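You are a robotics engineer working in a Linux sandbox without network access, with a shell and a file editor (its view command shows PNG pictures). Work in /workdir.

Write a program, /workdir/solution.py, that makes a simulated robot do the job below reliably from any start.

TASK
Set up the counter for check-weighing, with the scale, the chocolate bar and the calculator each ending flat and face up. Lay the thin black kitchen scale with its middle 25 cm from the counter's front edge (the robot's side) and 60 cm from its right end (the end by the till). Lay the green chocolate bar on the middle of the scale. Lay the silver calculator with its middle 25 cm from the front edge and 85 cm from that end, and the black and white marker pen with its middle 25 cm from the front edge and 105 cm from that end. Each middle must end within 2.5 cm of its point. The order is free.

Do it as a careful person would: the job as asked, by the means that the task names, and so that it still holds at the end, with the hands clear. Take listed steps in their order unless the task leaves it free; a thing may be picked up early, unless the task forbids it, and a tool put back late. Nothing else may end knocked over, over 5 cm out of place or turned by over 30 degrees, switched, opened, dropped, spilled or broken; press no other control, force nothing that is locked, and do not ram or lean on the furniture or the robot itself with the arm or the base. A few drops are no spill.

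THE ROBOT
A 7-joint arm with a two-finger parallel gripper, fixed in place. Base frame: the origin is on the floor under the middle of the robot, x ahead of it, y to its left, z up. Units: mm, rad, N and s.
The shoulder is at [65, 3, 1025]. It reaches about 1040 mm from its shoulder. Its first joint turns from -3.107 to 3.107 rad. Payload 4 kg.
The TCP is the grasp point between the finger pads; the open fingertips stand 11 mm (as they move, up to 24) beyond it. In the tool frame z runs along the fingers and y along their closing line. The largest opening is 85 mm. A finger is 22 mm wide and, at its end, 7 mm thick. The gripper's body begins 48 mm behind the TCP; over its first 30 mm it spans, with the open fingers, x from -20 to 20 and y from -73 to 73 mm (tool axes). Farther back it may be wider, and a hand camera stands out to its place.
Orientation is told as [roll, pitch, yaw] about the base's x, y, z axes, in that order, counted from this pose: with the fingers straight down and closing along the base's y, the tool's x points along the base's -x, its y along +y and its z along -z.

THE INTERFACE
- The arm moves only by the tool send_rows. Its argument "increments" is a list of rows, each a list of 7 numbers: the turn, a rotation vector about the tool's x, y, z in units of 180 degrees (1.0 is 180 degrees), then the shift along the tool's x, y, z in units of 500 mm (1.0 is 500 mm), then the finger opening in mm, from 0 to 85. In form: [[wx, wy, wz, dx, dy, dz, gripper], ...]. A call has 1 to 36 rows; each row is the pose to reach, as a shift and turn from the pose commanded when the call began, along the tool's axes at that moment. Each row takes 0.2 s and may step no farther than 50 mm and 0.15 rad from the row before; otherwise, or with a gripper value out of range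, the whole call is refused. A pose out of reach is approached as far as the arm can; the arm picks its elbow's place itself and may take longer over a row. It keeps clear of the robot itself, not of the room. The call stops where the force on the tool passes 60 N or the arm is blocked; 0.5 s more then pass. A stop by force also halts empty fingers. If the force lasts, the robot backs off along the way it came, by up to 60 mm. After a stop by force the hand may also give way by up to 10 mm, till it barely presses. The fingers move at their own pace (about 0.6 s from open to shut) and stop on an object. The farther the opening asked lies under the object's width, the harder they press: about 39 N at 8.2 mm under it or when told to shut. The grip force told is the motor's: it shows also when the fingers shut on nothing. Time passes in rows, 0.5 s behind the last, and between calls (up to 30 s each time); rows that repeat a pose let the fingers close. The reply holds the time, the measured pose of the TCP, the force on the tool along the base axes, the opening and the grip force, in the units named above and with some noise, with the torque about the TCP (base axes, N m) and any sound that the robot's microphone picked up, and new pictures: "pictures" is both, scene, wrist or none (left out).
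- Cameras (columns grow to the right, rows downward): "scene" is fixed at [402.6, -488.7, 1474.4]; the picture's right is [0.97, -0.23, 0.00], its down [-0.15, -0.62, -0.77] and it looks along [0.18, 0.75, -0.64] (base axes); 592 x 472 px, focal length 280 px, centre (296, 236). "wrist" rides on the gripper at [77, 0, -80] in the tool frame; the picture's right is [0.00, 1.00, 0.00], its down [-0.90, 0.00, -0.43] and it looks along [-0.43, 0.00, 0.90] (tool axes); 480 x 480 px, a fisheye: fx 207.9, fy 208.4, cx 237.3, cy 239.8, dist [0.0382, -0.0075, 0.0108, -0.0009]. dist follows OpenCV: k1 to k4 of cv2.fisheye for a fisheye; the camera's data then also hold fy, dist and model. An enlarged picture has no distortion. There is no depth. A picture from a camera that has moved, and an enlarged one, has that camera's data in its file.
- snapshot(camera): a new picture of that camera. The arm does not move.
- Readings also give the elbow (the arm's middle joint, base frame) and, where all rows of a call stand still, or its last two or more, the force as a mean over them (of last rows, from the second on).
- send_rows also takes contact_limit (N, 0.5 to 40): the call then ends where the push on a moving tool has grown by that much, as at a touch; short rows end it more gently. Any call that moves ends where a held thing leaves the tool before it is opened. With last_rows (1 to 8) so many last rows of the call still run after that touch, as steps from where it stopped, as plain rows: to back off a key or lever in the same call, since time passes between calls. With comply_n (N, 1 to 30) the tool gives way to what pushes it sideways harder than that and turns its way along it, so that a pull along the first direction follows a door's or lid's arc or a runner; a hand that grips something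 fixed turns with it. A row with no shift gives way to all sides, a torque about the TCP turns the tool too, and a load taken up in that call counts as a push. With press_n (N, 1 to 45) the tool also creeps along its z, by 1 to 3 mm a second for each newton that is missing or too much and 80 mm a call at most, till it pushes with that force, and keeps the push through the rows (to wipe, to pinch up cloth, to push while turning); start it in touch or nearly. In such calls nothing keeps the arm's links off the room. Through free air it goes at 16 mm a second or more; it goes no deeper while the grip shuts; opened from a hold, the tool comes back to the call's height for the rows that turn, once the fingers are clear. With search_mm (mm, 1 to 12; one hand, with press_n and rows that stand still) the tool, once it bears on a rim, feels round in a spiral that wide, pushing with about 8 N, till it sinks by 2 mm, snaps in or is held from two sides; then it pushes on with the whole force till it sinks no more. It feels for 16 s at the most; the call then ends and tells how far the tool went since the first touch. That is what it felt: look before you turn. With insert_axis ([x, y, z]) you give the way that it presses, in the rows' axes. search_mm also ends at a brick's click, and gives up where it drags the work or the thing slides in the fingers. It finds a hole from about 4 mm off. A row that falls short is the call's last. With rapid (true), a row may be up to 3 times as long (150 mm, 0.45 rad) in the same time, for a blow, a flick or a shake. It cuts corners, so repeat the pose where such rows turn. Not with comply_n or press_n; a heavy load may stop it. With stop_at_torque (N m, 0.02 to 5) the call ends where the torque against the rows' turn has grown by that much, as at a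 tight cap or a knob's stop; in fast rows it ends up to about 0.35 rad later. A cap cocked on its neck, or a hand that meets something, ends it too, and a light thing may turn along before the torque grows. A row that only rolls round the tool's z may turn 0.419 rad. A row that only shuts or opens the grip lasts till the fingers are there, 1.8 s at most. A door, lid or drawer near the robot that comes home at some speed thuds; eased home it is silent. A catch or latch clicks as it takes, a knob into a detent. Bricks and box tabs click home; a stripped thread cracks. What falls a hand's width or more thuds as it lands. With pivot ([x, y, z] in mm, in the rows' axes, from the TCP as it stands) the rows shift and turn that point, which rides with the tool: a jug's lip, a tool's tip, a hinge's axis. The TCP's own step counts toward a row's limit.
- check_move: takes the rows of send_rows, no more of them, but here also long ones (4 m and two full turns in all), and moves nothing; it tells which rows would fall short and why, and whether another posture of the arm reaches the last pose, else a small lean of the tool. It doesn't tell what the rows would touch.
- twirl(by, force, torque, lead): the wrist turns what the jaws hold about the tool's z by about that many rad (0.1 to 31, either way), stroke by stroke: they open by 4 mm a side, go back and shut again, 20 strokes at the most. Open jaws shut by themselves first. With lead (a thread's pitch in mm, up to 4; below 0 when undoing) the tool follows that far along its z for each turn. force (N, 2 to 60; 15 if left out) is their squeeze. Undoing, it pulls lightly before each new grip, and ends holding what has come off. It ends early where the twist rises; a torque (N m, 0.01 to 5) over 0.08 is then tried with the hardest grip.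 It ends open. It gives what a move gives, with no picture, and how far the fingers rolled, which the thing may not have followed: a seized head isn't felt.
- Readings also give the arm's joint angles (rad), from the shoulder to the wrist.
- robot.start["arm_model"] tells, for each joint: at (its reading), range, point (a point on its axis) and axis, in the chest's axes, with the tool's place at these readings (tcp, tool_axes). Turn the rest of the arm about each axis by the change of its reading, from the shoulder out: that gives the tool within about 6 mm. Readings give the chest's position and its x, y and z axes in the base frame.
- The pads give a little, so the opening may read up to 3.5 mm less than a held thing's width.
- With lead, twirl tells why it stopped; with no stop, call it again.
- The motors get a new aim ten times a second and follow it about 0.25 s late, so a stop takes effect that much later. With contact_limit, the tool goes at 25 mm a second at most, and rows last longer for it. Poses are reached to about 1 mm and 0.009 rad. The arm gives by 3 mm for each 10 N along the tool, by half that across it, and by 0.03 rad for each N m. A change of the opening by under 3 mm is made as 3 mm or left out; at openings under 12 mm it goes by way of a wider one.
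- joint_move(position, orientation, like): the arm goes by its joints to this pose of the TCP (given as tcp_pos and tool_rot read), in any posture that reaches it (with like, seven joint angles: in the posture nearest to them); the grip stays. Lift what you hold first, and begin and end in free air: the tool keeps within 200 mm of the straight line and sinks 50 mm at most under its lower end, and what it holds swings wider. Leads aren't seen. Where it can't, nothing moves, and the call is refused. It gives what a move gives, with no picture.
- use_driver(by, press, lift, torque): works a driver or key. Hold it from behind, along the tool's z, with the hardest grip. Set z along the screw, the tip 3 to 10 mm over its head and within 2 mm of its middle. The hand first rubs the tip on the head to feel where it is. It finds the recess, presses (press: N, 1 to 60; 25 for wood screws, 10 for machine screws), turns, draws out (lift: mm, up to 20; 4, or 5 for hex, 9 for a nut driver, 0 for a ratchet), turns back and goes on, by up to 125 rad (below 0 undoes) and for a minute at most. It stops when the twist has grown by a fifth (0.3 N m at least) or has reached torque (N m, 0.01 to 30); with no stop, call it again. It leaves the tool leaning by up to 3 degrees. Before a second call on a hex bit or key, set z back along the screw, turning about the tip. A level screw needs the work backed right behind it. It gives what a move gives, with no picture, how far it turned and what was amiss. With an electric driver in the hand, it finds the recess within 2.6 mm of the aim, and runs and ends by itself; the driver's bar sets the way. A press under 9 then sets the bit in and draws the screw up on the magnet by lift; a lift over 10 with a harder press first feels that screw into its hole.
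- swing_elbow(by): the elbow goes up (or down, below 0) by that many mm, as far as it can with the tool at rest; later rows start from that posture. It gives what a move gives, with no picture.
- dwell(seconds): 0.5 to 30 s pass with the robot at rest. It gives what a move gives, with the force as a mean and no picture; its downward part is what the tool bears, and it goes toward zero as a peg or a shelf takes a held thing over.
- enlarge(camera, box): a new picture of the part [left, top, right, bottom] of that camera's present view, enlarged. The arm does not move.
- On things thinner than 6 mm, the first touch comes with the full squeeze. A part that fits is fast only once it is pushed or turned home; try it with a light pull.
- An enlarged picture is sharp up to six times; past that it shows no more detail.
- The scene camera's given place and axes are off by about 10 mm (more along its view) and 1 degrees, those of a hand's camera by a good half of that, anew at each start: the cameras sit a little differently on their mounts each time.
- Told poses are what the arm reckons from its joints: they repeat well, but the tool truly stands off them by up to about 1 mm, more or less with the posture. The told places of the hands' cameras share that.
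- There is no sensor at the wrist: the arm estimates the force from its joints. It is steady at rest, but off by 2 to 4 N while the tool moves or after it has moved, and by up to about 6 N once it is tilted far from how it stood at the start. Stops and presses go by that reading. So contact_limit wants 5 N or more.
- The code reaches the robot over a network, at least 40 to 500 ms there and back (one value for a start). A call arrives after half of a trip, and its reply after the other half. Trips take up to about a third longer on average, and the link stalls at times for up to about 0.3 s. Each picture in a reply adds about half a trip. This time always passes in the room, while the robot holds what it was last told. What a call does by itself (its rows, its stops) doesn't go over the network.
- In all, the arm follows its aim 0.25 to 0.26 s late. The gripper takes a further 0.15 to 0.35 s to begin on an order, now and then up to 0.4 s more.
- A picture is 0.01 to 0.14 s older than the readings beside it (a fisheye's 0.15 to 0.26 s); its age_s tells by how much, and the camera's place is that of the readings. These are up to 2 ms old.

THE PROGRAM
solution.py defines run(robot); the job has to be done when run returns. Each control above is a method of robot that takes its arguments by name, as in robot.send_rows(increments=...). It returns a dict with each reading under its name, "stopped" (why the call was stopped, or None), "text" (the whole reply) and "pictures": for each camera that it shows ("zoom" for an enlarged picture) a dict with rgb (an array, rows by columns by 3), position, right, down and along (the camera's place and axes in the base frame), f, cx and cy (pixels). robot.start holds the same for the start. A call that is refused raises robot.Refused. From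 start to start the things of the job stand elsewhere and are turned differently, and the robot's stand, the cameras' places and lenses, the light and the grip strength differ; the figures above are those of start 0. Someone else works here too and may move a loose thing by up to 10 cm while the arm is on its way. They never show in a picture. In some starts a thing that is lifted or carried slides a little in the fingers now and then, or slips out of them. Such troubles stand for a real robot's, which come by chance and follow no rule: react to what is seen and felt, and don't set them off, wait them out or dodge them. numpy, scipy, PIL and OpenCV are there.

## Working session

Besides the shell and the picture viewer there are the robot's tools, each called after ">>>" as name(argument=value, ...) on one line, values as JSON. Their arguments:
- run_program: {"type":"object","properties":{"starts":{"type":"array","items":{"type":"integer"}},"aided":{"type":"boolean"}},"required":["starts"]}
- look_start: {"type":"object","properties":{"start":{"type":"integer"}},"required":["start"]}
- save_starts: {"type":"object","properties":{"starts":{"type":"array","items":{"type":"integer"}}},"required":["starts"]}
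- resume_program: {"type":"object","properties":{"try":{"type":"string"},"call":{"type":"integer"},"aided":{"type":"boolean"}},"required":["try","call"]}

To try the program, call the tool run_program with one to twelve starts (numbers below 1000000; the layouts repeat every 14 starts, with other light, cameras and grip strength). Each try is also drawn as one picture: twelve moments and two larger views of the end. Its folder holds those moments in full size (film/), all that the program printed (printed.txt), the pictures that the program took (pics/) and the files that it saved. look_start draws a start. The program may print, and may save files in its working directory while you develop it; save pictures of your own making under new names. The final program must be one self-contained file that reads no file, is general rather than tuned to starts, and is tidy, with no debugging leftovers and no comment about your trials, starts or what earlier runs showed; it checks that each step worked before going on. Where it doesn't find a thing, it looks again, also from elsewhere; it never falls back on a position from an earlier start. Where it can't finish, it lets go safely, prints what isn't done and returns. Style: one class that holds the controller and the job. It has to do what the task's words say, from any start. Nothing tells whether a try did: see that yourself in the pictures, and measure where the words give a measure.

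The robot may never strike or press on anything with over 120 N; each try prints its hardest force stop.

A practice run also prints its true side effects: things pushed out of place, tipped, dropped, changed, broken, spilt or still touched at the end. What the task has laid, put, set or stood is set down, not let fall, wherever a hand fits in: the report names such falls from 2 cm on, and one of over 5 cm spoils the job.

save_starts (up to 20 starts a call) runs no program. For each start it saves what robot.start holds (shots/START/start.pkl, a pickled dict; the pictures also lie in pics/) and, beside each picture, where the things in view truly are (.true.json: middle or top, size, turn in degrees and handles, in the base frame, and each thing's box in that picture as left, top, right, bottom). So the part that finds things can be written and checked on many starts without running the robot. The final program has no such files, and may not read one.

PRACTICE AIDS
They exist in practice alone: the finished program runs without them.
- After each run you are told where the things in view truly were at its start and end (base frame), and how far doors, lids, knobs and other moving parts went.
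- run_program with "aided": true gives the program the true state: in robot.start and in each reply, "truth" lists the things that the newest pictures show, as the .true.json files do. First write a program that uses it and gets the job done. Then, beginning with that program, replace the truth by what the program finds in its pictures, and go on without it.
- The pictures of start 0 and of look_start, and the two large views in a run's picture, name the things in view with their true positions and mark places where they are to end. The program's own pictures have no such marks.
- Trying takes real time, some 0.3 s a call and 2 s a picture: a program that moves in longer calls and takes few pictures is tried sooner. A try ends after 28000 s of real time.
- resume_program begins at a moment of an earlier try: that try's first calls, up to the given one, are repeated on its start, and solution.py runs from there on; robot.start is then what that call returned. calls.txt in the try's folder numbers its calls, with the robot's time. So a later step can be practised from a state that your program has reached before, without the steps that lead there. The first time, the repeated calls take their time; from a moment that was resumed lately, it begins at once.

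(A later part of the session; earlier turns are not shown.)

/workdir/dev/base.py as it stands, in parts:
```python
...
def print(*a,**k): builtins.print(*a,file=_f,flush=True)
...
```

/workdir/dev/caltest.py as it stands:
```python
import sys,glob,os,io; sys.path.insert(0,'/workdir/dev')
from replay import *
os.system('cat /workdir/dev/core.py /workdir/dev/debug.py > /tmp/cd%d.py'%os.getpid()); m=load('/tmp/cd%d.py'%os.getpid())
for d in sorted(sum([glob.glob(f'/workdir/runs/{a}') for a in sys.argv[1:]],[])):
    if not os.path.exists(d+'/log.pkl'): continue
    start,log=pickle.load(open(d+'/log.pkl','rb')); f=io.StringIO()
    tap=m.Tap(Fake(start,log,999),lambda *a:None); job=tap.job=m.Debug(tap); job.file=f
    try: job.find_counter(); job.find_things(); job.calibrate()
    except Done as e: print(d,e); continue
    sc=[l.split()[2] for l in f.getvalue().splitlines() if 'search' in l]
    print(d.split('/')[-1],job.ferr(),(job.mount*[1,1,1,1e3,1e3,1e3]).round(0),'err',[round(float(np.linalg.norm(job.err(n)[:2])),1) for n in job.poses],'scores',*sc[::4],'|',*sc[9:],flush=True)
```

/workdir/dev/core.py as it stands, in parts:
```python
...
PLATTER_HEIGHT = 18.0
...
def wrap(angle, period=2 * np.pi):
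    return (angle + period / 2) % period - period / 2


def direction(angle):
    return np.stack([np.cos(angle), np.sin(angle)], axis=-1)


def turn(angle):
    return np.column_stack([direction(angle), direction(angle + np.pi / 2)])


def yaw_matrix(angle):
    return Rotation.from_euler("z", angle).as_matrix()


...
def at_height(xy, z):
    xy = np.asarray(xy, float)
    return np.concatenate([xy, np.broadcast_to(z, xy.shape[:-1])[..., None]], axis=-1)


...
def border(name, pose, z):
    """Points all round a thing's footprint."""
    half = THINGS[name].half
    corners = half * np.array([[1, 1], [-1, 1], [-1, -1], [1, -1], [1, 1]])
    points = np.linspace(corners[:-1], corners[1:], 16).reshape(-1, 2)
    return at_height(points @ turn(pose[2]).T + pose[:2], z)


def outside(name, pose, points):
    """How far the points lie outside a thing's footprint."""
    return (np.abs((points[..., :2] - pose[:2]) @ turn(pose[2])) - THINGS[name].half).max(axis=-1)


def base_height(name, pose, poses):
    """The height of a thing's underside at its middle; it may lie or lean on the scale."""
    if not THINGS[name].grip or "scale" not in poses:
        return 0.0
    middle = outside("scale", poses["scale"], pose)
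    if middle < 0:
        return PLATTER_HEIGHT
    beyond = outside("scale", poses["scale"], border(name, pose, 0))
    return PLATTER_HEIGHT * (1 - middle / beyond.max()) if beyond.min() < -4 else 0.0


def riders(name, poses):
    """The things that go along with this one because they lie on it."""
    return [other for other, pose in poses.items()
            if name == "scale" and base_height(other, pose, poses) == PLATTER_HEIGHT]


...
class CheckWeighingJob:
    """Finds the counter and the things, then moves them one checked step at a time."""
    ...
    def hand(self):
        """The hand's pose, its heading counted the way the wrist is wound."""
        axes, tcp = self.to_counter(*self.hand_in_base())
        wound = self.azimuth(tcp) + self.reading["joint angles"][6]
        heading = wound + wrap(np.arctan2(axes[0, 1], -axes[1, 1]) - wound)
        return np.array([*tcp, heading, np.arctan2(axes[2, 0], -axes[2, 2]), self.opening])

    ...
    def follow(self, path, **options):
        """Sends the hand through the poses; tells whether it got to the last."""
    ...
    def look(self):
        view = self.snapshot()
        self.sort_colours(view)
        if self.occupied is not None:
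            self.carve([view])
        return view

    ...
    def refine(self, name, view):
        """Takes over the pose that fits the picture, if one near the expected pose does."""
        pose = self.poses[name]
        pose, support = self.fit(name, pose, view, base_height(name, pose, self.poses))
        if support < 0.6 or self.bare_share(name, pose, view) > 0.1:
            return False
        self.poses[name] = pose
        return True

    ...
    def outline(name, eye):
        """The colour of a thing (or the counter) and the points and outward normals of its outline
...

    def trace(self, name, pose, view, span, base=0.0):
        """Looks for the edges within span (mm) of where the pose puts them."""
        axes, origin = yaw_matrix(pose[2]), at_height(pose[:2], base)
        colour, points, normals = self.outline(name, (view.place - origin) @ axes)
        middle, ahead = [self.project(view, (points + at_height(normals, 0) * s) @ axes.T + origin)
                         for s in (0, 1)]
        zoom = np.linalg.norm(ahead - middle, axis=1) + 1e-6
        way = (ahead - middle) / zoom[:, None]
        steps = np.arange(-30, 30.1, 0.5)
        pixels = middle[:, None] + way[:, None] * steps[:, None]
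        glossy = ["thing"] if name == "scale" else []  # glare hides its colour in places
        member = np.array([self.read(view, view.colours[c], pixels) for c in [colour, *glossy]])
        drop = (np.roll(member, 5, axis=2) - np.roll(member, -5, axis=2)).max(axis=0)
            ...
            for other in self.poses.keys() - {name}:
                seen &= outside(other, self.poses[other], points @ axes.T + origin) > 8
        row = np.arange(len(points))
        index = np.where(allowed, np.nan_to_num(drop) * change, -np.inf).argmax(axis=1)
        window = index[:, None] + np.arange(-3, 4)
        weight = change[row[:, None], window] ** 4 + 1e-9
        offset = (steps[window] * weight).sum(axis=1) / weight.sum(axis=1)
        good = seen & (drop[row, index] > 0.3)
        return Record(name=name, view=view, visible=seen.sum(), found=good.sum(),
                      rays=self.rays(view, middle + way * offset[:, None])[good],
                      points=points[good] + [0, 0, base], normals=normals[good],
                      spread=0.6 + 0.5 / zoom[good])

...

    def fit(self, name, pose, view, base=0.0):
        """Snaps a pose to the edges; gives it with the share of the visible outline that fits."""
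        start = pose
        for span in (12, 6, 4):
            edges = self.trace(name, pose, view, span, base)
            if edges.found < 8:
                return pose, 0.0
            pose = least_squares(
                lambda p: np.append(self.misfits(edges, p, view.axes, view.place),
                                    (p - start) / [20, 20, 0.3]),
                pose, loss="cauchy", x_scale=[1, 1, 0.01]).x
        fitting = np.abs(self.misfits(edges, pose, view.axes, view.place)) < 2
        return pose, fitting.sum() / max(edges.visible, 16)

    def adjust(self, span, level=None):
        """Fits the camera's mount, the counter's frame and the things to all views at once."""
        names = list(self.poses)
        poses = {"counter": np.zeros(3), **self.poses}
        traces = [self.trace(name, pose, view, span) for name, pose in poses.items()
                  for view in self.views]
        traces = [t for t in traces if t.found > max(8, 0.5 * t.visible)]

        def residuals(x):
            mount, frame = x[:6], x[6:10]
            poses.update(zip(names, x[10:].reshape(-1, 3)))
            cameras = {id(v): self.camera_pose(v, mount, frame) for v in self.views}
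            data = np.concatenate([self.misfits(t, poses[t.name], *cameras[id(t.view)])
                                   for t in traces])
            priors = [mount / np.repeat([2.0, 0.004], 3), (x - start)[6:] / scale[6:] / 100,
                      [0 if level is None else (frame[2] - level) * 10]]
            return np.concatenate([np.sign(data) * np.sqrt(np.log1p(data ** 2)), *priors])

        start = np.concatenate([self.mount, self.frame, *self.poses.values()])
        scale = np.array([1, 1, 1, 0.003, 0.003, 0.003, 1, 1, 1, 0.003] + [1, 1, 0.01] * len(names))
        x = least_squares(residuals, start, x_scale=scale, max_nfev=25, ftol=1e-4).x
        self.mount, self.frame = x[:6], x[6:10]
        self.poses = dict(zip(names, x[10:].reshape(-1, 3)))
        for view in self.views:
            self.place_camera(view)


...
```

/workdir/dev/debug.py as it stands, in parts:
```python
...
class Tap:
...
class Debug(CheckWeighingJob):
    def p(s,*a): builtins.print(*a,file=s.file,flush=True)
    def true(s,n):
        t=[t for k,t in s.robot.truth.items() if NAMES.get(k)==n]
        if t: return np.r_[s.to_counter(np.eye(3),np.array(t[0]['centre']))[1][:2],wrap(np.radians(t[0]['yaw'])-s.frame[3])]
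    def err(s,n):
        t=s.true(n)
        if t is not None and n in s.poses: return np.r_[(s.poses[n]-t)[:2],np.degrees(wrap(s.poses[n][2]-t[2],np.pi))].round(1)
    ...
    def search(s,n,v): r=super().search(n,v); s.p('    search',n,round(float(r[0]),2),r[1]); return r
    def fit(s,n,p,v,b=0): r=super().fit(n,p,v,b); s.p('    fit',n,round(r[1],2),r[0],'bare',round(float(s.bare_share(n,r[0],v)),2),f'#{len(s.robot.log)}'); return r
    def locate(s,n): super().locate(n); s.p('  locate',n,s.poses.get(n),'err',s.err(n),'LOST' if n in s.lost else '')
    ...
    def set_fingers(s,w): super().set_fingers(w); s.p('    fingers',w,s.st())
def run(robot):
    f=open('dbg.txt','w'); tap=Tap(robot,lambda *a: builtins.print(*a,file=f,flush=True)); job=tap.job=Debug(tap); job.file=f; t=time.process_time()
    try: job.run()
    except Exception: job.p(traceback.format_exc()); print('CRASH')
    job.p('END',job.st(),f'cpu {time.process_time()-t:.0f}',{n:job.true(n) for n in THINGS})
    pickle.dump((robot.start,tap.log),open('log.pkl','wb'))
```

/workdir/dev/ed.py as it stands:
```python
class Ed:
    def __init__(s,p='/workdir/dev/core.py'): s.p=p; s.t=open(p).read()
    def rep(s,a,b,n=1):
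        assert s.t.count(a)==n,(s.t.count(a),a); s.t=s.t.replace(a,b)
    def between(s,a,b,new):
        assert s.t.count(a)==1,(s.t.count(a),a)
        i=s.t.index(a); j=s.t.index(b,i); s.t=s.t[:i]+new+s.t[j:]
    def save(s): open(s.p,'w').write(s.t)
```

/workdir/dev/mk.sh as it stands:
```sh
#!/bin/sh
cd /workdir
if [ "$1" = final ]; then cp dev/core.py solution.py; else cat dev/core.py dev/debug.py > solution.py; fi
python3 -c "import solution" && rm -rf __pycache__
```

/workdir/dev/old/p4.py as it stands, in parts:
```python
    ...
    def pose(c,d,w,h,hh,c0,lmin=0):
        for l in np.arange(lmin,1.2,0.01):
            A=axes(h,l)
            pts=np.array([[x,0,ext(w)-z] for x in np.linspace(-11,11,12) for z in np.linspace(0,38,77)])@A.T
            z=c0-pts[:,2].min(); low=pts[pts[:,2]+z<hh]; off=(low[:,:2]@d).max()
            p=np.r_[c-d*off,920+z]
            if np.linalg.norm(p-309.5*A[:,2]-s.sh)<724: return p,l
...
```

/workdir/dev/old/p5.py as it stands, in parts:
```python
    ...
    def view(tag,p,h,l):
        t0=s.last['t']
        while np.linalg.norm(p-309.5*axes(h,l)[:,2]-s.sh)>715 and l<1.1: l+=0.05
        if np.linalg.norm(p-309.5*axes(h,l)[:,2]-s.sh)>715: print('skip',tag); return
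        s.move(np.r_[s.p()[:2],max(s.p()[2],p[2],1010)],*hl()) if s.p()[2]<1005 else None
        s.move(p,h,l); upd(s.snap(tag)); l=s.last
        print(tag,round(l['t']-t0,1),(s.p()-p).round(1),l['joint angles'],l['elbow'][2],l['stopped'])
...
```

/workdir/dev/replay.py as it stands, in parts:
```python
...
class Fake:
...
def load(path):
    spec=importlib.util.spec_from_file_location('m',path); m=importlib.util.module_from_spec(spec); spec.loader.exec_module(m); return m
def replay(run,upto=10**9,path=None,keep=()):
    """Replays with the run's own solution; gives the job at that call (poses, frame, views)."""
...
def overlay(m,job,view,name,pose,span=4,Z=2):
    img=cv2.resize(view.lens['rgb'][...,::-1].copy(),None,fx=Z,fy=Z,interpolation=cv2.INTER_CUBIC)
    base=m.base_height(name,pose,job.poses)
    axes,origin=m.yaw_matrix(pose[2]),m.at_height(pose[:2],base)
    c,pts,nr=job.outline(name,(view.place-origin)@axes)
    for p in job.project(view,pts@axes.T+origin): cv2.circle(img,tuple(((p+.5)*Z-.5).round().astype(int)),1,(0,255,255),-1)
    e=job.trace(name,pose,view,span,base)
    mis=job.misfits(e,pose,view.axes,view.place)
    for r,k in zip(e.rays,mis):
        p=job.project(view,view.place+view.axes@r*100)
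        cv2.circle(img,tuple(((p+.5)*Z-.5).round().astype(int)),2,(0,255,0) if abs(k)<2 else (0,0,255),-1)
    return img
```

```bash
cd /workdir && python3 - <<'EOF'
import sys; sys.path.insert(0,'/workdir/dev')
from ed import Ed
e=Ed()
e.rep("thing.half + 24) / step)","thing.half + 14) / step)")
e.between('''                shadow = 12 if''','''            peak = np''','''                beyond = (np.abs(offsets @ turn(yaw) - [x, y]) - half).max(axis=2)
                inner, ring = [cv2.filter2D(rating, -1, np.float32(mask / mask.sum()))
                               for mask in (beyond < 0, (beyond > 2) & (beyond < 14))]
                if name == "scale":  # its shadow is dark too, so its shape is told by "thing"
                    inner, ring = (inner, 0) if colour == "dark" else (inner ** 2, ring)
                score = score * (inner - ring).clip(0) ** (1 / len(maps))
''')
e.rep("target[0] <= max(pose[0], -120)","target[0] <= max(pose[0] + 15, -120)")
e.save()
EOF
export OMP_NUM_THREADS=1 OPENBLAS_NUM_THREADS=1; (python3 dev/caltest.py '010*' '011*' '012_start8' > /tmp/p0.txt 2>&1 & python3 dev/caltest.py '012_start1*' '013*' > /tmp/p7.txt 2>&1; wait); cat /tmp/p0.txt /tmp/p7.txt | sed 's/\[.*\] err/ err/; s/|.*//' | paste - -; python3 dev/plantest.py 40 6
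```

```text
010_start0  err [0.4, 1.4, 1.0, 0.4] scores 0.81 0.78 0.79 	011_start1  err [2.1, 2.1, 1.1, 2.4] scores 0.77 0.8 0.8 
011_start2  err [1.8, 4.0, 1.8, 3.0] scores 0.7 0.74 0.71 	011_start3  err [2.5, 1.7, 3.1, 2.6] scores 0.92 0.81 0.83 
011_start4  err [1.7, 0.9, 2.4, 1.3] scores 0.91 0.89 0.91 	011_start5  err [3.5, 1.2, 1.9, 2.5] scores 0.88 0.8 0.84 
011_start6  err [0.5, 0.6, 1.7, 1.5] scores 0.83 0.82 0.8 	011_start7  err [1.4, 0.7, 1.8, 1.2] scores 0.88 0.88 0.93 
012_start8  err [1.0, 1.7, 0.9, 1.7] scores 0.72 0.76 0.76 	012_start10  err [2.4, 1.9, 1.9, 2.6] scores 0.72 0.73 0.73 
012_start11  err [1.8, 1.5, 1.9, 1.0] scores 0.9 0.86 0.85 	012_start12  err [0.6, 2.4, 1.0, 0.9] scores 0.9 0.89 0.9 
012_start13  err [3.2, 3.0, 2.2, 1.9] scores 0.9 0.91 0.91 	013_start1  err [0.6, 2.3, 0.9, 1.6] scores 0.77 0.82 0.8 
013_start16  err [0.7, 73.8, 0.6, 0.9] scores 0.75 0.75 0.74 	013_start18  err [1.9, 1.6, 1.9, 3.2] scores 0.93 0.87 0.9 
013_start19  err [3.5, 1.2, 1.8, 2.8] scores 0.89 0.85 0.86 	013_start20  err [0.9, 1.0, 0.3, 2.0] scores 0.81 0.82 0.8 
013_start23  err [0.5, 1.4, 0.0, 0.7] scores 0.89 0.86 0.91 	013_start26  err [2.2, 1.0, 1.7, 2.2] scores 0.91 0.86 0.91 
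6 steps [ 0  0  0  0  0  0  6  3 20 11] tmax 0.2
```

```bash
cd /workdir && python3 - <<'EOF'
import sys; sys.path.insert(0,'/workdir/dev')
from ed import Ed
d=Ed('/workdir/dev/debug.py')
d.rep("def run(robot):","""class Dropper(Debug):
    dropped=False
    def carry(s,m,n):
        if n!='bar' or s.dropped or m.path[-1][2]-m.path[0][2]<10: return super().carry(m,n)
        s.dropped=True; at=[160,135,110,90,75,50,145,100][int(s.robot.start['pictures']['wrist']['rgb'].sum())%8]
        s.set_fingers(71.5); k=int(np.argmin(np.abs(np.linalg.norm(m.path[:,:2]-m.path[-1,:2],axis=1)-at)))
        s.p('  DROP at',at,m.path[k]); s.follow(m.path[1:k+1]); s.set_fingers(85); return False
MODE=Dropper
def run(robot):""")
d.rep("tap.job=Debug(tap)","tap.job=MODE(tap)")
d.save()
EOF
dev/mk.sh
```

```text
(no output)
```

>>> run_program(starts=[3,14,21,22,24,25], aided=true)

```text
start 3: the program ran to its end; ended at 192 s after 117 calls; force stops 0; side effects: none; picture: runs/014_start3/film.png
truly, at the start (base frame, mm): kitchen scale middle [472.0, 252.0, 929.0], turned -45.0 degrees; packing counter top [611.0, 506.0, 920.0], turned -45.0 degrees; chocolate bar middle [721.0, 89.0, 926.0], turned -45.0 degrees; calculator middle [353.0, 390.0, 930.0], turned -45.0 degrees; marker pen middle [261.0, 486.0, 929.0], turned -45.0 degrees; kitchen scale tare button middle [450.0, 152.0, 939.0], slid to -0.0 (shut 0.0, open 2.0); stationery drawer middle [394.0, 302.0, 828.0], slid to 0.0 (shut 0.0, open 250.0)
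truly, at the end (base frame, mm): kitchen scale middle [615.0, 273.0, 929.0], turned -46.0 degrees; packing counter top [611.0, 506.0, 920.0], turned -45.0 degrees; chocolate bar middle [616.0, 271.0, 944.0], turned -46.0 degrees; calculator middle [439.0, 451.0, 930.0], turned -45.0 degrees; marker pen middle [297.0, 591.0, 929.0], turned -45.0 degrees; stationery drawer middle [394.0, 302.0, 828.0], slid to 0.0 (shut 0.0, open 250.0); kitchen scale tare button middle [591.0, 174.0, 939.0], slid to -0.0 (shut 0.0, open 2.0)
truly, parts that move: kitchen scale tare button slides from 0 (shut) to 2 (open) mm: -0 at the start, -0 to -0 on the way, -0 at the end; stationery drawer slides from 0 (shut) to 250 (open) mm: 0 at the start, 0 to 0 on the way, 0 at the end; cleaning drawer slides from 0 (shut) to 250 (open) mm: 0 at the start, 0 to 0 on the way, 0 at the end; spares drawer slides from 0 (shut) to 250 (open) mm: 0 at the start, 0 to 0 on the way, 0 at the end; stapler arm turns from 0 (shut) to 9 (open) degrees: -0 at the start, -0 to -0 on the way, -0 at the end

start 14: the program ran to its end; ended at 219 s after 117 calls; force stops 0; side effects: none; picture: runs/014_start14/film.png
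truly, at the start (base frame, mm): kitchen scale middle [665.0, 360.0, 929.0], turned -45.0 degrees; packing counter top [576.0, 541.0, 920.0], turned -45.0 degrees; chocolate bar middle [622.0, 31.0, 926.0], turned -45.0 degrees; calculator middle [309.0, 421.0, 930.0], turned -45.0 degrees; marker pen middle [152.0, 605.0, 929.0], turned -45.0 degrees; spares drawer middle [37.0, 659.0, 828.0], slid to 0.0 (shut 0.0, open 250.0); stationery drawer middle [358.0, 337.0, 828.0], slid to 0.0 (shut 0.0, open 250.0)
truly, at the end (base frame, mm): kitchen scale middle [578.0, 309.0, 929.0], turned -46.0 degrees; packing counter top [576.0, 541.0, 920.0], turned -45.0 degrees; chocolate bar middle [578.0, 308.0, 944.0], turned -46.0 degrees; calculator middle [401.0, 489.0, 930.0], turned -45.0 degrees; marker pen middle [259.0, 630.0, 929.0], turned -44.0 degrees; kitchen scale tare button middle [555.0, 210.0, 939.0], slid to -0.0 (shut 0.0, open 2.0)
truly, parts that move: spares drawer slides from 0 (shut) to 250 (open) mm: 0 at the start, 0 to 0 on the way, 0 at the end; stationery drawer slides from 0 (shut) to 250 (open) mm: 0 at the start, 0 to 0 on the way, 0 at the end; kitchen scale tare button slides from 0 (shut) to 2 (open) mm: -0 at the start, -0 to -0 on the way, -0 at the end; stapler arm turns from 0 (shut) to 9 (open) degrees: -0 at the start, -0 to -0 on the way, -0 at the end

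start 21: the program ran to its end; ended at 240 s after 130 calls; force stops 0; side effects: none; picture: runs/014_start21/film.png
truly, at the start (base frame, mm): kitchen scale middle [541.0, 390.0, 929.0], turned -45.0 degrees; packing counter top [611.0, 577.0, 920.0], turned -45.0 degrees; chocolate bar middle [806.0, 98.0, 926.0], turned -45.0 degrees; calculator middle [324.0, 446.0, 930.0], turned -45.0 degrees; marker pen middle [219.0, 557.0, 929.0], turned -45.0 degrees; kitchen scale tare button middle [519.0, 290.0, 939.0], slid to -0.0 (shut 0.0, open 2.0); stationery drawer middle [394.0, 373.0, 828.0], slid to 0.0 (shut 0.0, open 250.0); cleaning drawer middle [716.0, 51.0, 828.0], slid to 0.0 (shut 0.0, open 250.0)
truly, at the end (base frame, mm): kitchen scale middle [613.0, 348.0, 929.0], turned -45.0 degrees; packing counter top [611.0, 577.0, 920.0], turned -45.0 degrees; chocolate bar middle [614.0, 349.0, 944.0], turned -45.0 degrees; calculator middle [438.0, 524.0, 930.0], turned -45.0 degrees; marker pen middle [296.0, 665.0, 929.0], turned -45.0 degrees; kitchen scale tare button middle [591.0, 248.0, 939.0], slid to -0.0 (shut 0.0, open 2.0); stationery drawer middle [394.0, 373.0, 828.0], slid to 0.0 (shut 0.0, open 250.0)
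truly, parts that move: kitchen scale tare button slides from 0 (shut) to 2 (open) mm: -0 at the start, -0 to -0 on the way, -0 at the end; stationery drawer slides from 0 (shut) to 250 (open) mm: 0 at the start, 0 to 0 on the way, 0 at the end; cleaning drawer slides from 0 (shut) to 250 (open) mm: 0 at the start, 0 to 0 on the way, 0 at the end; spares drawer slides from 0 (shut) to 250 (open) mm: 0 at the start, 0 to 0 on the way, 0 at the end; stapler arm turns from 0 (shut) to 9 (open) degrees: -0 at the start, -0 to -0 on the way, -0 at the end

start 22: the program ran to its end; ended at 261 s after 160 calls; force stops 0; side effects: none; picture: runs/014_start22/film.png
truly, at the start (base frame, mm): kitchen scale middle [593.0, 478.0, 929.0], turned -45.0 degrees; packing counter top [611.0, 577.0, 920.0], turned -45.0 degrees; chocolate bar middle [753.0, -94.0, 926.0], turned -45.0 degrees; calculator middle [347.0, 387.0, 930.0], turned -45.0 degrees; marker pen middle [196.0, 553.0, 929.0], turned -45.0 degrees
truly, at the end (base frame, mm): kitchen scale middle [616.0, 351.0, 929.0], turned -45.0 degrees; packing counter top [611.0, 577.0, 920.0], turned -45.0 degrees; chocolate bar middle [616.0, 352.0, 944.0], turned -45.0 degrees; calculator middle [438.0, 525.0, 930.0], turned -44.0 degrees; marker pen middle [297.0, 666.0, 929.0], turned -45.0 degrees; kitchen scale tare button middle [594.0, 251.0, 939.0], slid to -0.0 (shut 0.0, open 2.0); stationery drawer middle [394.0, 373.0, 828.0], slid to 0.0 (shut 0.0, open 250.0)
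truly, parts that move: kitchen scale tare button slides from 0 (shut) to 2 (open) mm: -0 at the start, -0 to -0 on the way, -0 at the end; stationery drawer slides from 0 (shut) to 250 (open) mm: 0 at the start, 0 to 0 on the way, 0 at the end; cleaning drawer slides from 0 (shut) to 250 (open) mm: 0 at the start, 0 to 0 on the way, 0 at the end; spares drawer slides from 0 (shut) to 250 (open) mm: 0 at the start, 0 to 0 on the way, 0 at the end; stapler arm turns from 0 (shut) to 9 (open) degrees: -0 at the start, -0 to -0 on the way, -0 at the end

start 24: the program ran to its end; ended at 199 s after 117 calls; force stops 0; side effects: none; picture: runs/014_start24/film.png
truly, at the start (base frame, mm): kitchen scale middle [655.0, 417.0, 929.0], turned -45.0 degrees; packing counter top [612.0, 576.0, 920.0], turned -45.0 degrees; chocolate bar middle [837.0, 138.0, 926.0], turned -45.0 degrees; calculator middle [398.0, 387.0, 930.0], turned -45.0 degrees; marker pen middle [148.0, 586.0, 929.0], turned -45.0 degrees; stationery drawer middle [394.0, 373.0, 828.0], slid to 0.0 (shut 0.0, open 250.0)
truly, at the end (base frame, mm): kitchen scale middle [615.0, 351.0, 929.0], turned -45.0 degrees; packing counter top [612.0, 576.0, 920.0], turned -45.0 degrees; chocolate bar middle [615.0, 352.0, 944.0], turned -45.0 degrees; calculator middle [438.0, 523.0, 930.0], turned -45.0 degrees; marker pen middle [296.0, 662.0, 929.0], turned -45.0 degrees; kitchen scale tare button middle [593.0, 251.0, 939.0], slid to -0.0 (shut 0.0, open 2.0)
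truly, parts that move: stationery drawer slides from 0 (shut) to 250 (open) mm: 0 at the start, 0 to 0 on the way, 0 at the end; kitchen scale tare button slides from 0 (shut) to 2 (open) mm: -0 at the start, -0 to -0 on the way, -0 at the end; stapler arm turns from 0 (shut) to 9 (open) degrees: -0 at the start, -0 to -0 on the way, -0 at the end

start 25: the program ran to its end; ended at 262 s after 130 calls; force stops 0; side effects: none; picture: runs/014_start25/film.png
truly, at the start (base frame, mm): kitchen scale middle [530.0, 267.0, 929.0], turned -45.0 degrees; packing counter top [576.0, 612.0, 920.0], turned -45.0 degrees; chocolate bar middle [711.0, 59.0, 926.0], turned -45.0 degrees; calculator middle [297.0, 571.0, 930.0], turned -45.0 degrees; marker pen middle [114.0, 726.0, 929.0], turned -45.0 degrees
truly, at the end (base frame, mm): kitchen scale middle [581.0, 380.0, 929.0], turned -46.0 degrees; packing counter top [576.0, 612.0, 920.0], turned -45.0 degrees; chocolate bar middle [581.0, 379.0, 944.0], turned -45.0 degrees; calculator middle [402.0, 559.0, 930.0], turned -45.0 degrees; marker pen middle [260.0, 699.0, 929.0], turned -45.0 degrees; kitchen scale tare button middle [558.0, 281.0, 939.0], slid to -0.0 (shut 0.0, open 2.0)
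truly, parts that move: stationery drawer slides from 0 (shut) to 250 (open) mm: 0 at the start, 0 to 0 on the way, 0 at the end; kitchen scale tare button slides from 0 (shut) to 2 (open) mm: -0 at the start, -0 to -0 on the way, -0 at the end; cleaning drawer slides from 0 (shut) to 250 (open) mm: 0 at the start, 0 to 0 on the way, 0 at the end; spares drawer slides from 0 (shut) to 250 (open) mm: 0 at the start, 0 to 0 on the way, 0 at the end; stapler arm turns from 0 (shut) to 9 (open) degrees: -0 at the start, -0 to -0 on the way, -0 at the end
```

```bash
cd /workdir && python3 dev/summ.py 014; for d in runs/014*; do echo == $d; grep -A14 DROP $d/dbg.txt | grep -E 'DROP|TRUE|fit|locate|plan|search' | cut -c1-130; done
```

```text
014_start3 L3 [3.2 2.3 3.5 2.2] cal [ 1.9 0.1 -0.9 0. ] #117 t=192 push=4 carry=2 minfit 0.63 
014_start14 L0 [2.7 2.  2.4 1. ] cal [-1.2 0.3 -0.6 0. ] #117 t=219 push=4 carry=2 minfit 0.93 
014_start21 L7 [1.7 0.2 0.5 1.4] cal [ 1.1 0.2 -0.7 -0. ] #130 t=240 push=4 carry=3 FAIL=1 minfit 0.61 
014_start22 L8 [4.1 1.1 0.9 1. ] cal [ 1.3 1.7 -0.7 0. ] #160 t=261 push=5 carry=4 FAIL=2 doubt=3 srch=1 minfit 0.46 
014_start24 L10 [4.8 0.8 2.7 1. ] cal [-0.4 0.4 -0.3 0.1] #117 t=199 push=4 carry=2 minfit 0.91 
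014_start25 L11 [2.6 0.8 1.9 1. ] cal [-0.9 -0. -0.2 0.1] #130 t=262 push=4 carry=3 minfit 0.59 
== runs/014_start14
  DROP at 75 [-529.74  235.78   50.35   -0.02    0.     71.5 ]
      TRUE move chocolate bar [-526.92  235.15   -0.02] z 958.0 tilt 1
      TRUE move chocolate bar [-527.63  235.85   -0.02] z 944.0 tilt 0
    fit bar 1.0 [-528.79  235.03   -0.03] bare 0.0 #94
  locate bar [-528.79  235.03   -0.03] err [-1.2 -0.8 -0.6] 
plan bar 0.0s [('bar', None, [-599.5, 247.2, -0.0])]
    fit bar 0.96 [-529.64  235.06   -0.03] bare 0.0 #96
== runs/014_start21
  DROP at 135 [-464.71  230.25   53.59    0.      0.42   71.5 ]
      TRUE move chocolate bar [-462.15  231.53    0.  ] z 960.0 tilt 1
      TRUE move chocolate bar [-461.44  230.82    0.  ] z 936.0 tilt 9
    fit bar 0.81 [-465.51  230.99   -0.02] bare 0.0 #94
  locate bar [-465.51  230.99   -0.02] err [-4.1  0.2 -1. ] 
plan bar 0.0s [('bar', None, [-601.3, 250.1, 0.0])]
    fit bar 0.61 [-463.41  229.74   -0.04] bare 0.0 #96
== runs/014_start22
  DROP at 90 [-517.38  239.91   52.21   -0.      0.2    71.5 ]
      TRUE move chocolate bar [-513.11  240.12   -0.  ] z 960.0 tilt 1
      TRUE move chocolate bar [-510.99  240.83   -0.  ] z 943.0 tilt 14
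    fit bar 0.67 [-518.13  240.81   -0.04] bare 0.0 #112
  locate bar [-518.13  240.81   -0.04] err [-7.9  0.7 -2.5] 
plan bar 0.0s [('bar', None, [-603.1, 252.6, -0.0])]
    fit bar 0.57 [-516.85  242.38    0.05] bare 0.0 #114
== runs/014_start24
  DROP at 75 [-536.41  255.26   54.08    0.      0.67   71.5 ]
      TRUE move chocolate bar [-534.52  255.34   -0.  ] z 960.0 tilt 1
      TRUE move chocolate bar [-534.52  255.34   -0.  ] z 944.0 tilt 0
    fit bar 1.0 [-535.12  253.91   -0.01] bare 0.0 #94
  locate bar [-535.12  253.91   -0.01] err [-0.6 -1.4 -0.3] 
plan bar 0.0s [('bar', None, [-604.1, 253.3, 0.0])]
    fit bar 0.96 [-535.4   254.14   -0.  ] bare 0.0 #96
== runs/014_start25
  DROP at 90 [-510.03  235.9    50.52   -0.01    0.01   71.5 ]
      TRUE move chocolate bar [-507.83  236.66   -0.  ] z 960.0 tilt 1
      TRUE move chocolate bar [-505.71  235.95   -0.02] z 943.0 tilt 15
    fit bar 0.65 [-516.53  235.12   -0.04] bare 0.0 #94
  locate bar [-516.53  235.12   -0.04] err [-10.8  -0.8  -1. ] 
plan bar 0.0s [('bar', None, [-597.2, 249.4, -0.0])]
    fit bar 0.59 [-510.66  235.14   -0.08] bare 0.01 #96
== runs/014_start3
  DROP at 135 [-462.64  225.34   50.52   -0.02    0.01   71.5 ]
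      TRUE move chocolate bar [-460.54  225.79   -0.02] z 959.0 tilt 2
      TRUE move chocolate bar [-459.83  225.08   -0.02] z 936.0 tilt 9
    fit bar 0.85 [-466.43  223.72   -0.03] bare 0.0 #94
  locate bar [-466.43  223.72   -0.03] err [-6.6 -1.4 -0.7] 
plan bar 0.0s [('bar', None, [-602.1, 247.9, -0.0])]
    fit bar 0.63 [-464.33  224.91   -0.05] bare 0.0 #96
```

```bash
cd /workdir && python3 - <<'EOF'
import sys; sys.path.insert(0,'/workdir/dev')
from ed import Ed
e=Ed()
e.between('def base_height(','def riders(','''def underside(name, pose, poses, points):
    """The height of a thing's underside over the points; it may lie or lean on the scale."""
    heights = np.zeros(points.shape[:-1])
    if name in ("bar", "pen") and "scale" in poses:
        if outside("scale", poses["scale"], pose) < 0:
            return heights + PLATTER_HEIGHT
        beyond = outside("scale", poses["scale"], border(name, pose, 0))
        if beyond.min() < -4:
            return PLATTER_HEIGHT * (1 - outside("scale", poses["scale"], points) / beyond.max())
    return heights


def base_height(name, pose, poses):
    return float(underside(name, pose, poses, pose))


''')
e.rep('''        pose = self.poses[name]
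        pose, support = self.fit(name, pose, view, base_height(name, pose, self.poses))
        if support < 0.6 or''','''        pose, support = self.fit(name, self.poses[name], view)
        if support < 0.55 or''')
e.between('    def trace(self','        middle, ahead =','''    def trace(self, name, pose, view, span):
        """Looks for the edges within span (mm) of where the pose puts them."""
        axes, origin = yaw_matrix(pose[2]), at_height(pose[:2], 0)
        colour, points, normals = self.outline(name, (view.place - origin) @ axes)
        points[:, 2] += underside(name, pose, self.poses, points @ axes.T + origin)
''')
e.rep('''        return Record(name=name, view=view, visible=seen.sum(), found=good.sum(),
                      rays=self.rays(view, middle + way * offset[:, None])[good],
                      points=points[good] + [0, 0, base], normals=normals[good],
                      spread=0.6 + 0.5 / zoom[good])''','''        return Record(name=name, view=view, visible=normals[seen], points=points[good],
                      rays=self.rays(view, middle + way * offset[:, None])[good],
                      normals=normals[good], spread=0.6 + 0.5 / zoom[good])''')
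e.rep('''    def fit(self, name, pose, view, base=0.0):
        """Snaps a pose to the edges; gives it with the share of the visible outline that fits."""''','''    def fit(self, name, pose, view):
        """Snaps a pose to the edges; gives it with the share of the visible ends or sides that
        fit, whichever is less."""''')
e.rep("edges = self.trace(name, pose, view, span, base)\n            if edges.found < 8:","edges = self.trace(name, pose, view, span)\n            if len(edges.points) < 8:")
e.rep("return pose, fitting.sum() / max(edges.visible, 16)","return pose, min(np.abs(edges.normals[fitting]).sum(axis=0)\n                         / np.maximum(np.abs(edges.visible).sum(axis=0), 5))")
e.rep("if t.found > max(8, 0.5 * t.visible)]","if len(t.points) > max(8, 0.5 * len(t.visible))]")
e.save()
d=Ed('/workdir/dev/debug.py')
d.rep("def fit(s,n,p,v,b=0): r=super().fit(n,p,v,b)","def fit(s,n,p,v): r=super().fit(n,p,v)")
d.rep("MODE=Dropper","MODE=Debug")
d.save()
r=Ed('/workdir/dev/replay.py')
r.rep("e=job.trace(name,pose,view,span,base)","e=job.trace(name,pose,view,span)")
r.save()
EOF
cat > dev/collect.py <<'EOF'
# collects the pictures that refine() was given in logged runs, with the truth at that time
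import sys,glob,os,io; sys.path.insert(0,'/workdir/dev')
from replay import *
os.makedirs('/workdir/dev/cases',exist_ok=True)
for d in sorted(sum([glob.glob(f'/workdir/runs/{a}') for a in sys.argv[1:]],[])):
    if not os.path.exists(d+'/log.pkl'): continue
    m=load(d+'/solution.py'); start,log=pickle.load(open(d+'/log.pkl','rb'))
    tap=m.Tap(Fake(start,log,999),lambda *a:None); job=tap.job=getattr(m,'MODE',m.Debug)(tap); job.file=io.StringIO(); out=[]
    old=job.refine
    def refine(name,*a):
        v=a[-1]; T={n:job.true(n) for n in m.THINGS}
        out.append(dict(name=name,call=len(tap.log),pic=v.lens,reading=dict(job.reading,truth=None),true=T,poses=dict(job.poses),hover=job.hand()[2]<115,
            state={k:getattr(job,k) for k in ('frame','mount','counter_tone','hand_margin','shoulder_in_base')}))
        return old(name,*a)
    job.refine=refine
    try: job.run()
    except Done as e: print(d,e)
    pickle.dump(out,open('/workdir/dev/cases/'+d.split('/')[-1]+'.pkl','wb'))
EOF
cat > dev/fittest.py <<'EOF'
import sys,glob; sys.path.insert(0,'/workdir/dev')
from replay import *
m=load('/workdir/dev/core.py')
def build(c,poses):
    j=m.CheckWeighingJob.__new__(m.CheckWeighingJob); j.__dict__.update(c['state']); j.reading=c['reading']; j.poses=dict(poses); j.lost=set(); j.occupied=None
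    j.robot=m.Record(snapshot=lambda camera:{'pictures':{'wrist':c['pic']}})
    return j,j.look()
if __name__=='__main__':
  rng=np.random.default_rng(0); S={}; FA={}
  for f in sorted(sum([glob.glob(f'/workdir/dev/cases/{a}') for a in sys.argv[1:]],[])):
    for c in pickle.load(open(f,'rb')):
        n=c['name']; T=c['true'][n]
        if T is None or np.linalg.norm((T-c['poses'][n])[:2])>25: continue
        if n in('scale','bar'): T=T.copy(); T[2]=c['poses'][n][2]+m.wrap(T[2]-c['poses'][n][2],np.pi)
        j,v=build(c,{**c['poses'],n:T})
        p,s=j.fit(n,T+[*rng.normal(0,2,2),rng.normal(0,.02)],v); err=np.r_[(p-T)[:2],np.degrees(p[2]-T[2])]
        S.setdefault((n,c['hover']),[]).append(s)
        if s<0.7 or np.abs(err[:2]).max()>4 or abs(err[2])>2: print(f.split('/')[-1][:-4],c['call'],n,'hover' if c['hover'] else '',round(s,2),err.round(1),'base',round(m.base_height(n,T,j.poses),1))
        for k in range(12):
            a=T[2]+k*np.pi/2 if k<8 else rng.uniform(0,6.3)
            j.poses[n]=T+[*(m.direction(a)*rng.uniform(10,45)),rng.normal(0,.05)]
            ok=j.refine(n,v); bad=ok and np.linalg.norm((j.poses[n]-T)[:2])>7
            FA.setdefault((n,c['hover']),[]).append(bad)
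            if bad: print('   FALSE',f.split('/')[-1][:-4],c['call'],n,c['hover'],(j.poses[n]-T).round(1))
  for k in sorted(S): print(k,len(S[k]),np.percentile(S[k],[0,5,25,50]),'false',sum(FA[k]),'of',len(FA[k]))
EOF
export OMP_NUM_THREADS=1 OPENBLAS_NUM_THREADS=1; (python3 dev/collect.py '013*' '011_start3' '011_start6' '012_start8' > /tmp/p0.txt 2>&1 & python3 dev/collect.py '014*' '011_start4' '012_start12' > /tmp/p7.txt 2>&1; wait); cat /tmp/p0.txt /tmp/p7.txt; python3 dev/fittest.py '*'
```

```text
012_start8 17 scale  0.57 [ 0.3 -0.4 -0.5] base 0.0
012_start8 107 bar  0.67 [-0.3  0.2  0.3] base 18.0
014_start21 109 bar hover 0.5 [ 1.3  0.5 -0.4] base 18.0
014_start22 112 bar  0.5 [0.  0.9 0.1] base 16.4
014_start22 114 bar hover 0.5 [-3.9  4.8 -1.1] base 16.4
014_start22 126 bar  0.5 [-0.   0.3  0.4] base 16.7
014_start22 140 bar hover 0.5 [-0.4  0.6  0. ] base 18.0
014_start25 94 bar  0.5 [-1.  -1.2  0.5] base 16.7
014_start25 96 bar hover 0.95 [-4.2 -0.7  0.2] base 16.7
014_start25 109 bar hover 0.5 [-1.6 -1.1  0.1] base 18.0
014_start3 96 bar hover 0.98 [-4.  -0.1  0.2] base 10.6
('bar', np.False_) 43 [0.5  0.52 0.98 0.98] false 0 of 516
('bar', np.True_) 27 [0.5  0.5  0.93 0.95] false 0 of 324
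('calculator', np.False_) 61 [0.97 1.   1.   1.  ] false 0 of 732
('pen', np.False_) 45 [1. 1. 1. 1.] false 0 of 540
('pen', np.True_) 15 [1. 1. 1. 1.] false 0 of 180
('scale', np.False_) 64 [0.57 0.82 0.86 0.92] false 0 of 768
```

```bash
cd /workdir && cat > /tmp/t.py <<'EOF'
import sys; sys.path.insert(0,'/workdir/dev')
from fittest import *
ims=[]
for run,call in (('012_start8',17),('012_start8',107),('014_start21',109),('014_start22',112),('014_start22',114),('014_start25',94)):
    c=[c for c in pickle.load(open(f'/workdir/dev/cases/{run}.pkl','rb')) if c['call']==call][0]
    n=c['name']; T=c['true'][n]; j,v=build(c,{**c['poses'],n:T}); p,s=j.fit(n,T,v)
    ims.append(overlay(m,j,v,n,p,Z=1.5)[:560,100:620])
cv2.imwrite('/tmp/o.png',np.vstack([np.hstack(ims[:3]),np.hstack(ims[3:])]))
EOF
python3 /tmp/t.py
```

```text
(no output)
```

View /tmp/o.png

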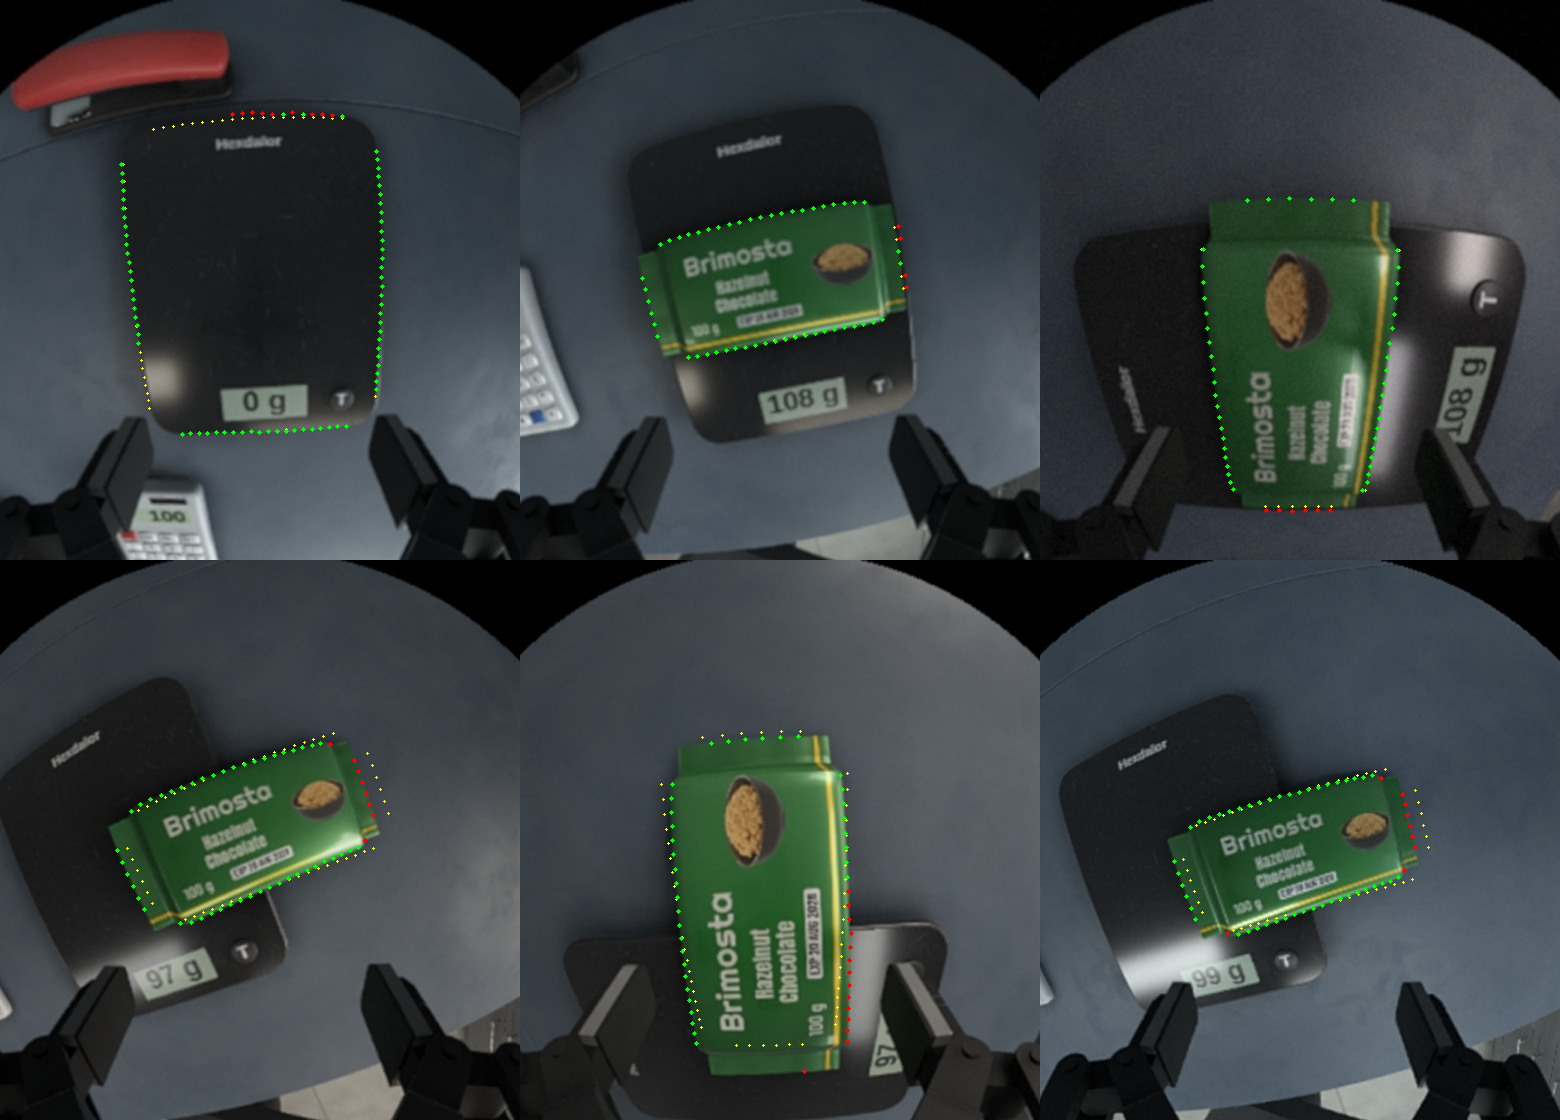

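```bash
cd /workdir && python3 - <<'EOF'
import sys; sys.path.insert(0,'/workdir/dev')
from ed import Ed
e=Ed()
e.rep("if support < 0.55 or","if support < 0.45 or")
e.rep("view.axes, view.place)) < 2\n","view.axes, view.place)) < 2.5\n")
e.save()
EOF
export OMP_NUM_THREADS=1 OPENBLAS_NUM_THREADS=1; python3 dev/fittest.py '*'
```

```text
012_start8 17 scale  0.68 [ 0.3 -0.4 -0.5] base 0.0
   FALSE 012_start8 17 scale False [ 0.5 35.  -0. ]
   FALSE 012_start8 17 scale False [ 0.5 35.  -0. ]
   FALSE 014_start14 96 bar True [16.  -0.9 -0. ]
   FALSE 014_start14 96 bar True [17.1 -1.  -0. ]
014_start21 109 bar hover 0.5 [ 1.3  0.5 -0.4] base 18.0
014_start22 112 bar  0.5 [0.  0.9 0.1] base 16.4
   FALSE 014_start22 112 bar False [-10.3   0.6  -0. ]
   FALSE 014_start22 112 bar False [-10.2   0.6  -0. ]
014_start22 114 bar hover 0.5 [-3.9  4.8 -1.1] base 16.4
   FALSE 014_start22 114 bar True [-30.5   1.    0.1]
   FALSE 014_start22 114 bar True [-30.5   0.9   0.1]
014_start22 126 bar  0.5 [-0.   0.3  0.4] base 16.7
   FALSE 014_start22 128 bar True [-22.8   0.2   0.1]
   FALSE 014_start22 128 bar True [-22.8   0.2   0.1]
014_start22 140 bar hover 0.5 [-0.4  0.6  0. ] base 18.0
   FALSE 014_start22 140 bar True [-13.2   3.5   0. ]
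   FALSE 014_start24 96 bar True [17.4 -0.9 -0. ]
   FALSE 014_start24 96 bar True [18.1 -1.6  0. ]
   FALSE 014_start24 96 bar True [17.7 -1.6  0. ]
014_start25 94 bar  0.5 [-1.  -1.2  0.5] base 16.7
   FALSE 014_start25 94 bar False [-11.1  -0.9  -0. ]
   FALSE 014_start25 94 bar False [-11.1  -0.9  -0. ]
   FALSE 014_start25 94 bar False [-8.1 -1.  -0. ]
014_start25 96 bar hover 0.98 [-4.2 -0.7  0.2] base 16.7
   FALSE 014_start25 96 bar True [-25.8  -0.2  -0. ]
   FALSE 014_start25 96 bar True [-26.2   1.   -0.1]
014_start25 109 bar hover 0.5 [-1.6 -1.1  0.1] base 18.0
014_start3 96 bar hover 0.98 [-4.  -0.1  0.2] base 10.6
('bar', np.False_) 43 [0.5  0.53 0.98 1.  ] false 5 of 516
('bar', np.True_) 27 [0.5  0.5  0.96 0.98] false 12 of 324
('calculator', np.False_) 61 [0.97 1.   1.   1.  ] false 0 of 732
('pen', np.False_) 45 [1. 1. 1. 1.] false 0 of 540
('pen', np.True_) 15 [1. 1. 1. 1.] false 0 of 180
('scale', np.False_) 64 [0.68 0.83 0.87 0.92] false 2 of 768
```

```bash
cd /workdir && python3 - <<'EOF'
import sys; sys.path.insert(0,'/workdir/dev')
from ed import Ed
e=Ed()
e.rep("if support < 0.45 or","if support < needed or")
e.rep("def refine(self, name, view):","def refine(self, name, view, needed=0.6):")
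e.rep('''        self.lost.discard(name)
''','''        self.lost.discard(name)
        needed = 0.6
''')
e.rep("if self.refine(name, views[0]):","if self.refine(name, views[0], needed):")
e.rep('''            if score > 0.4:
                self.poses[name] = pose
        self.lost.add(name)''','''            if score > 0.4:
                self.poses[name] = pose
                needed = 0.4  # the colours vouch for this pose, so one edge may be unclear
        self.lost.add(name)''')
e.save()
EOF
dev/mk.sh
```

```text
(no output)
```

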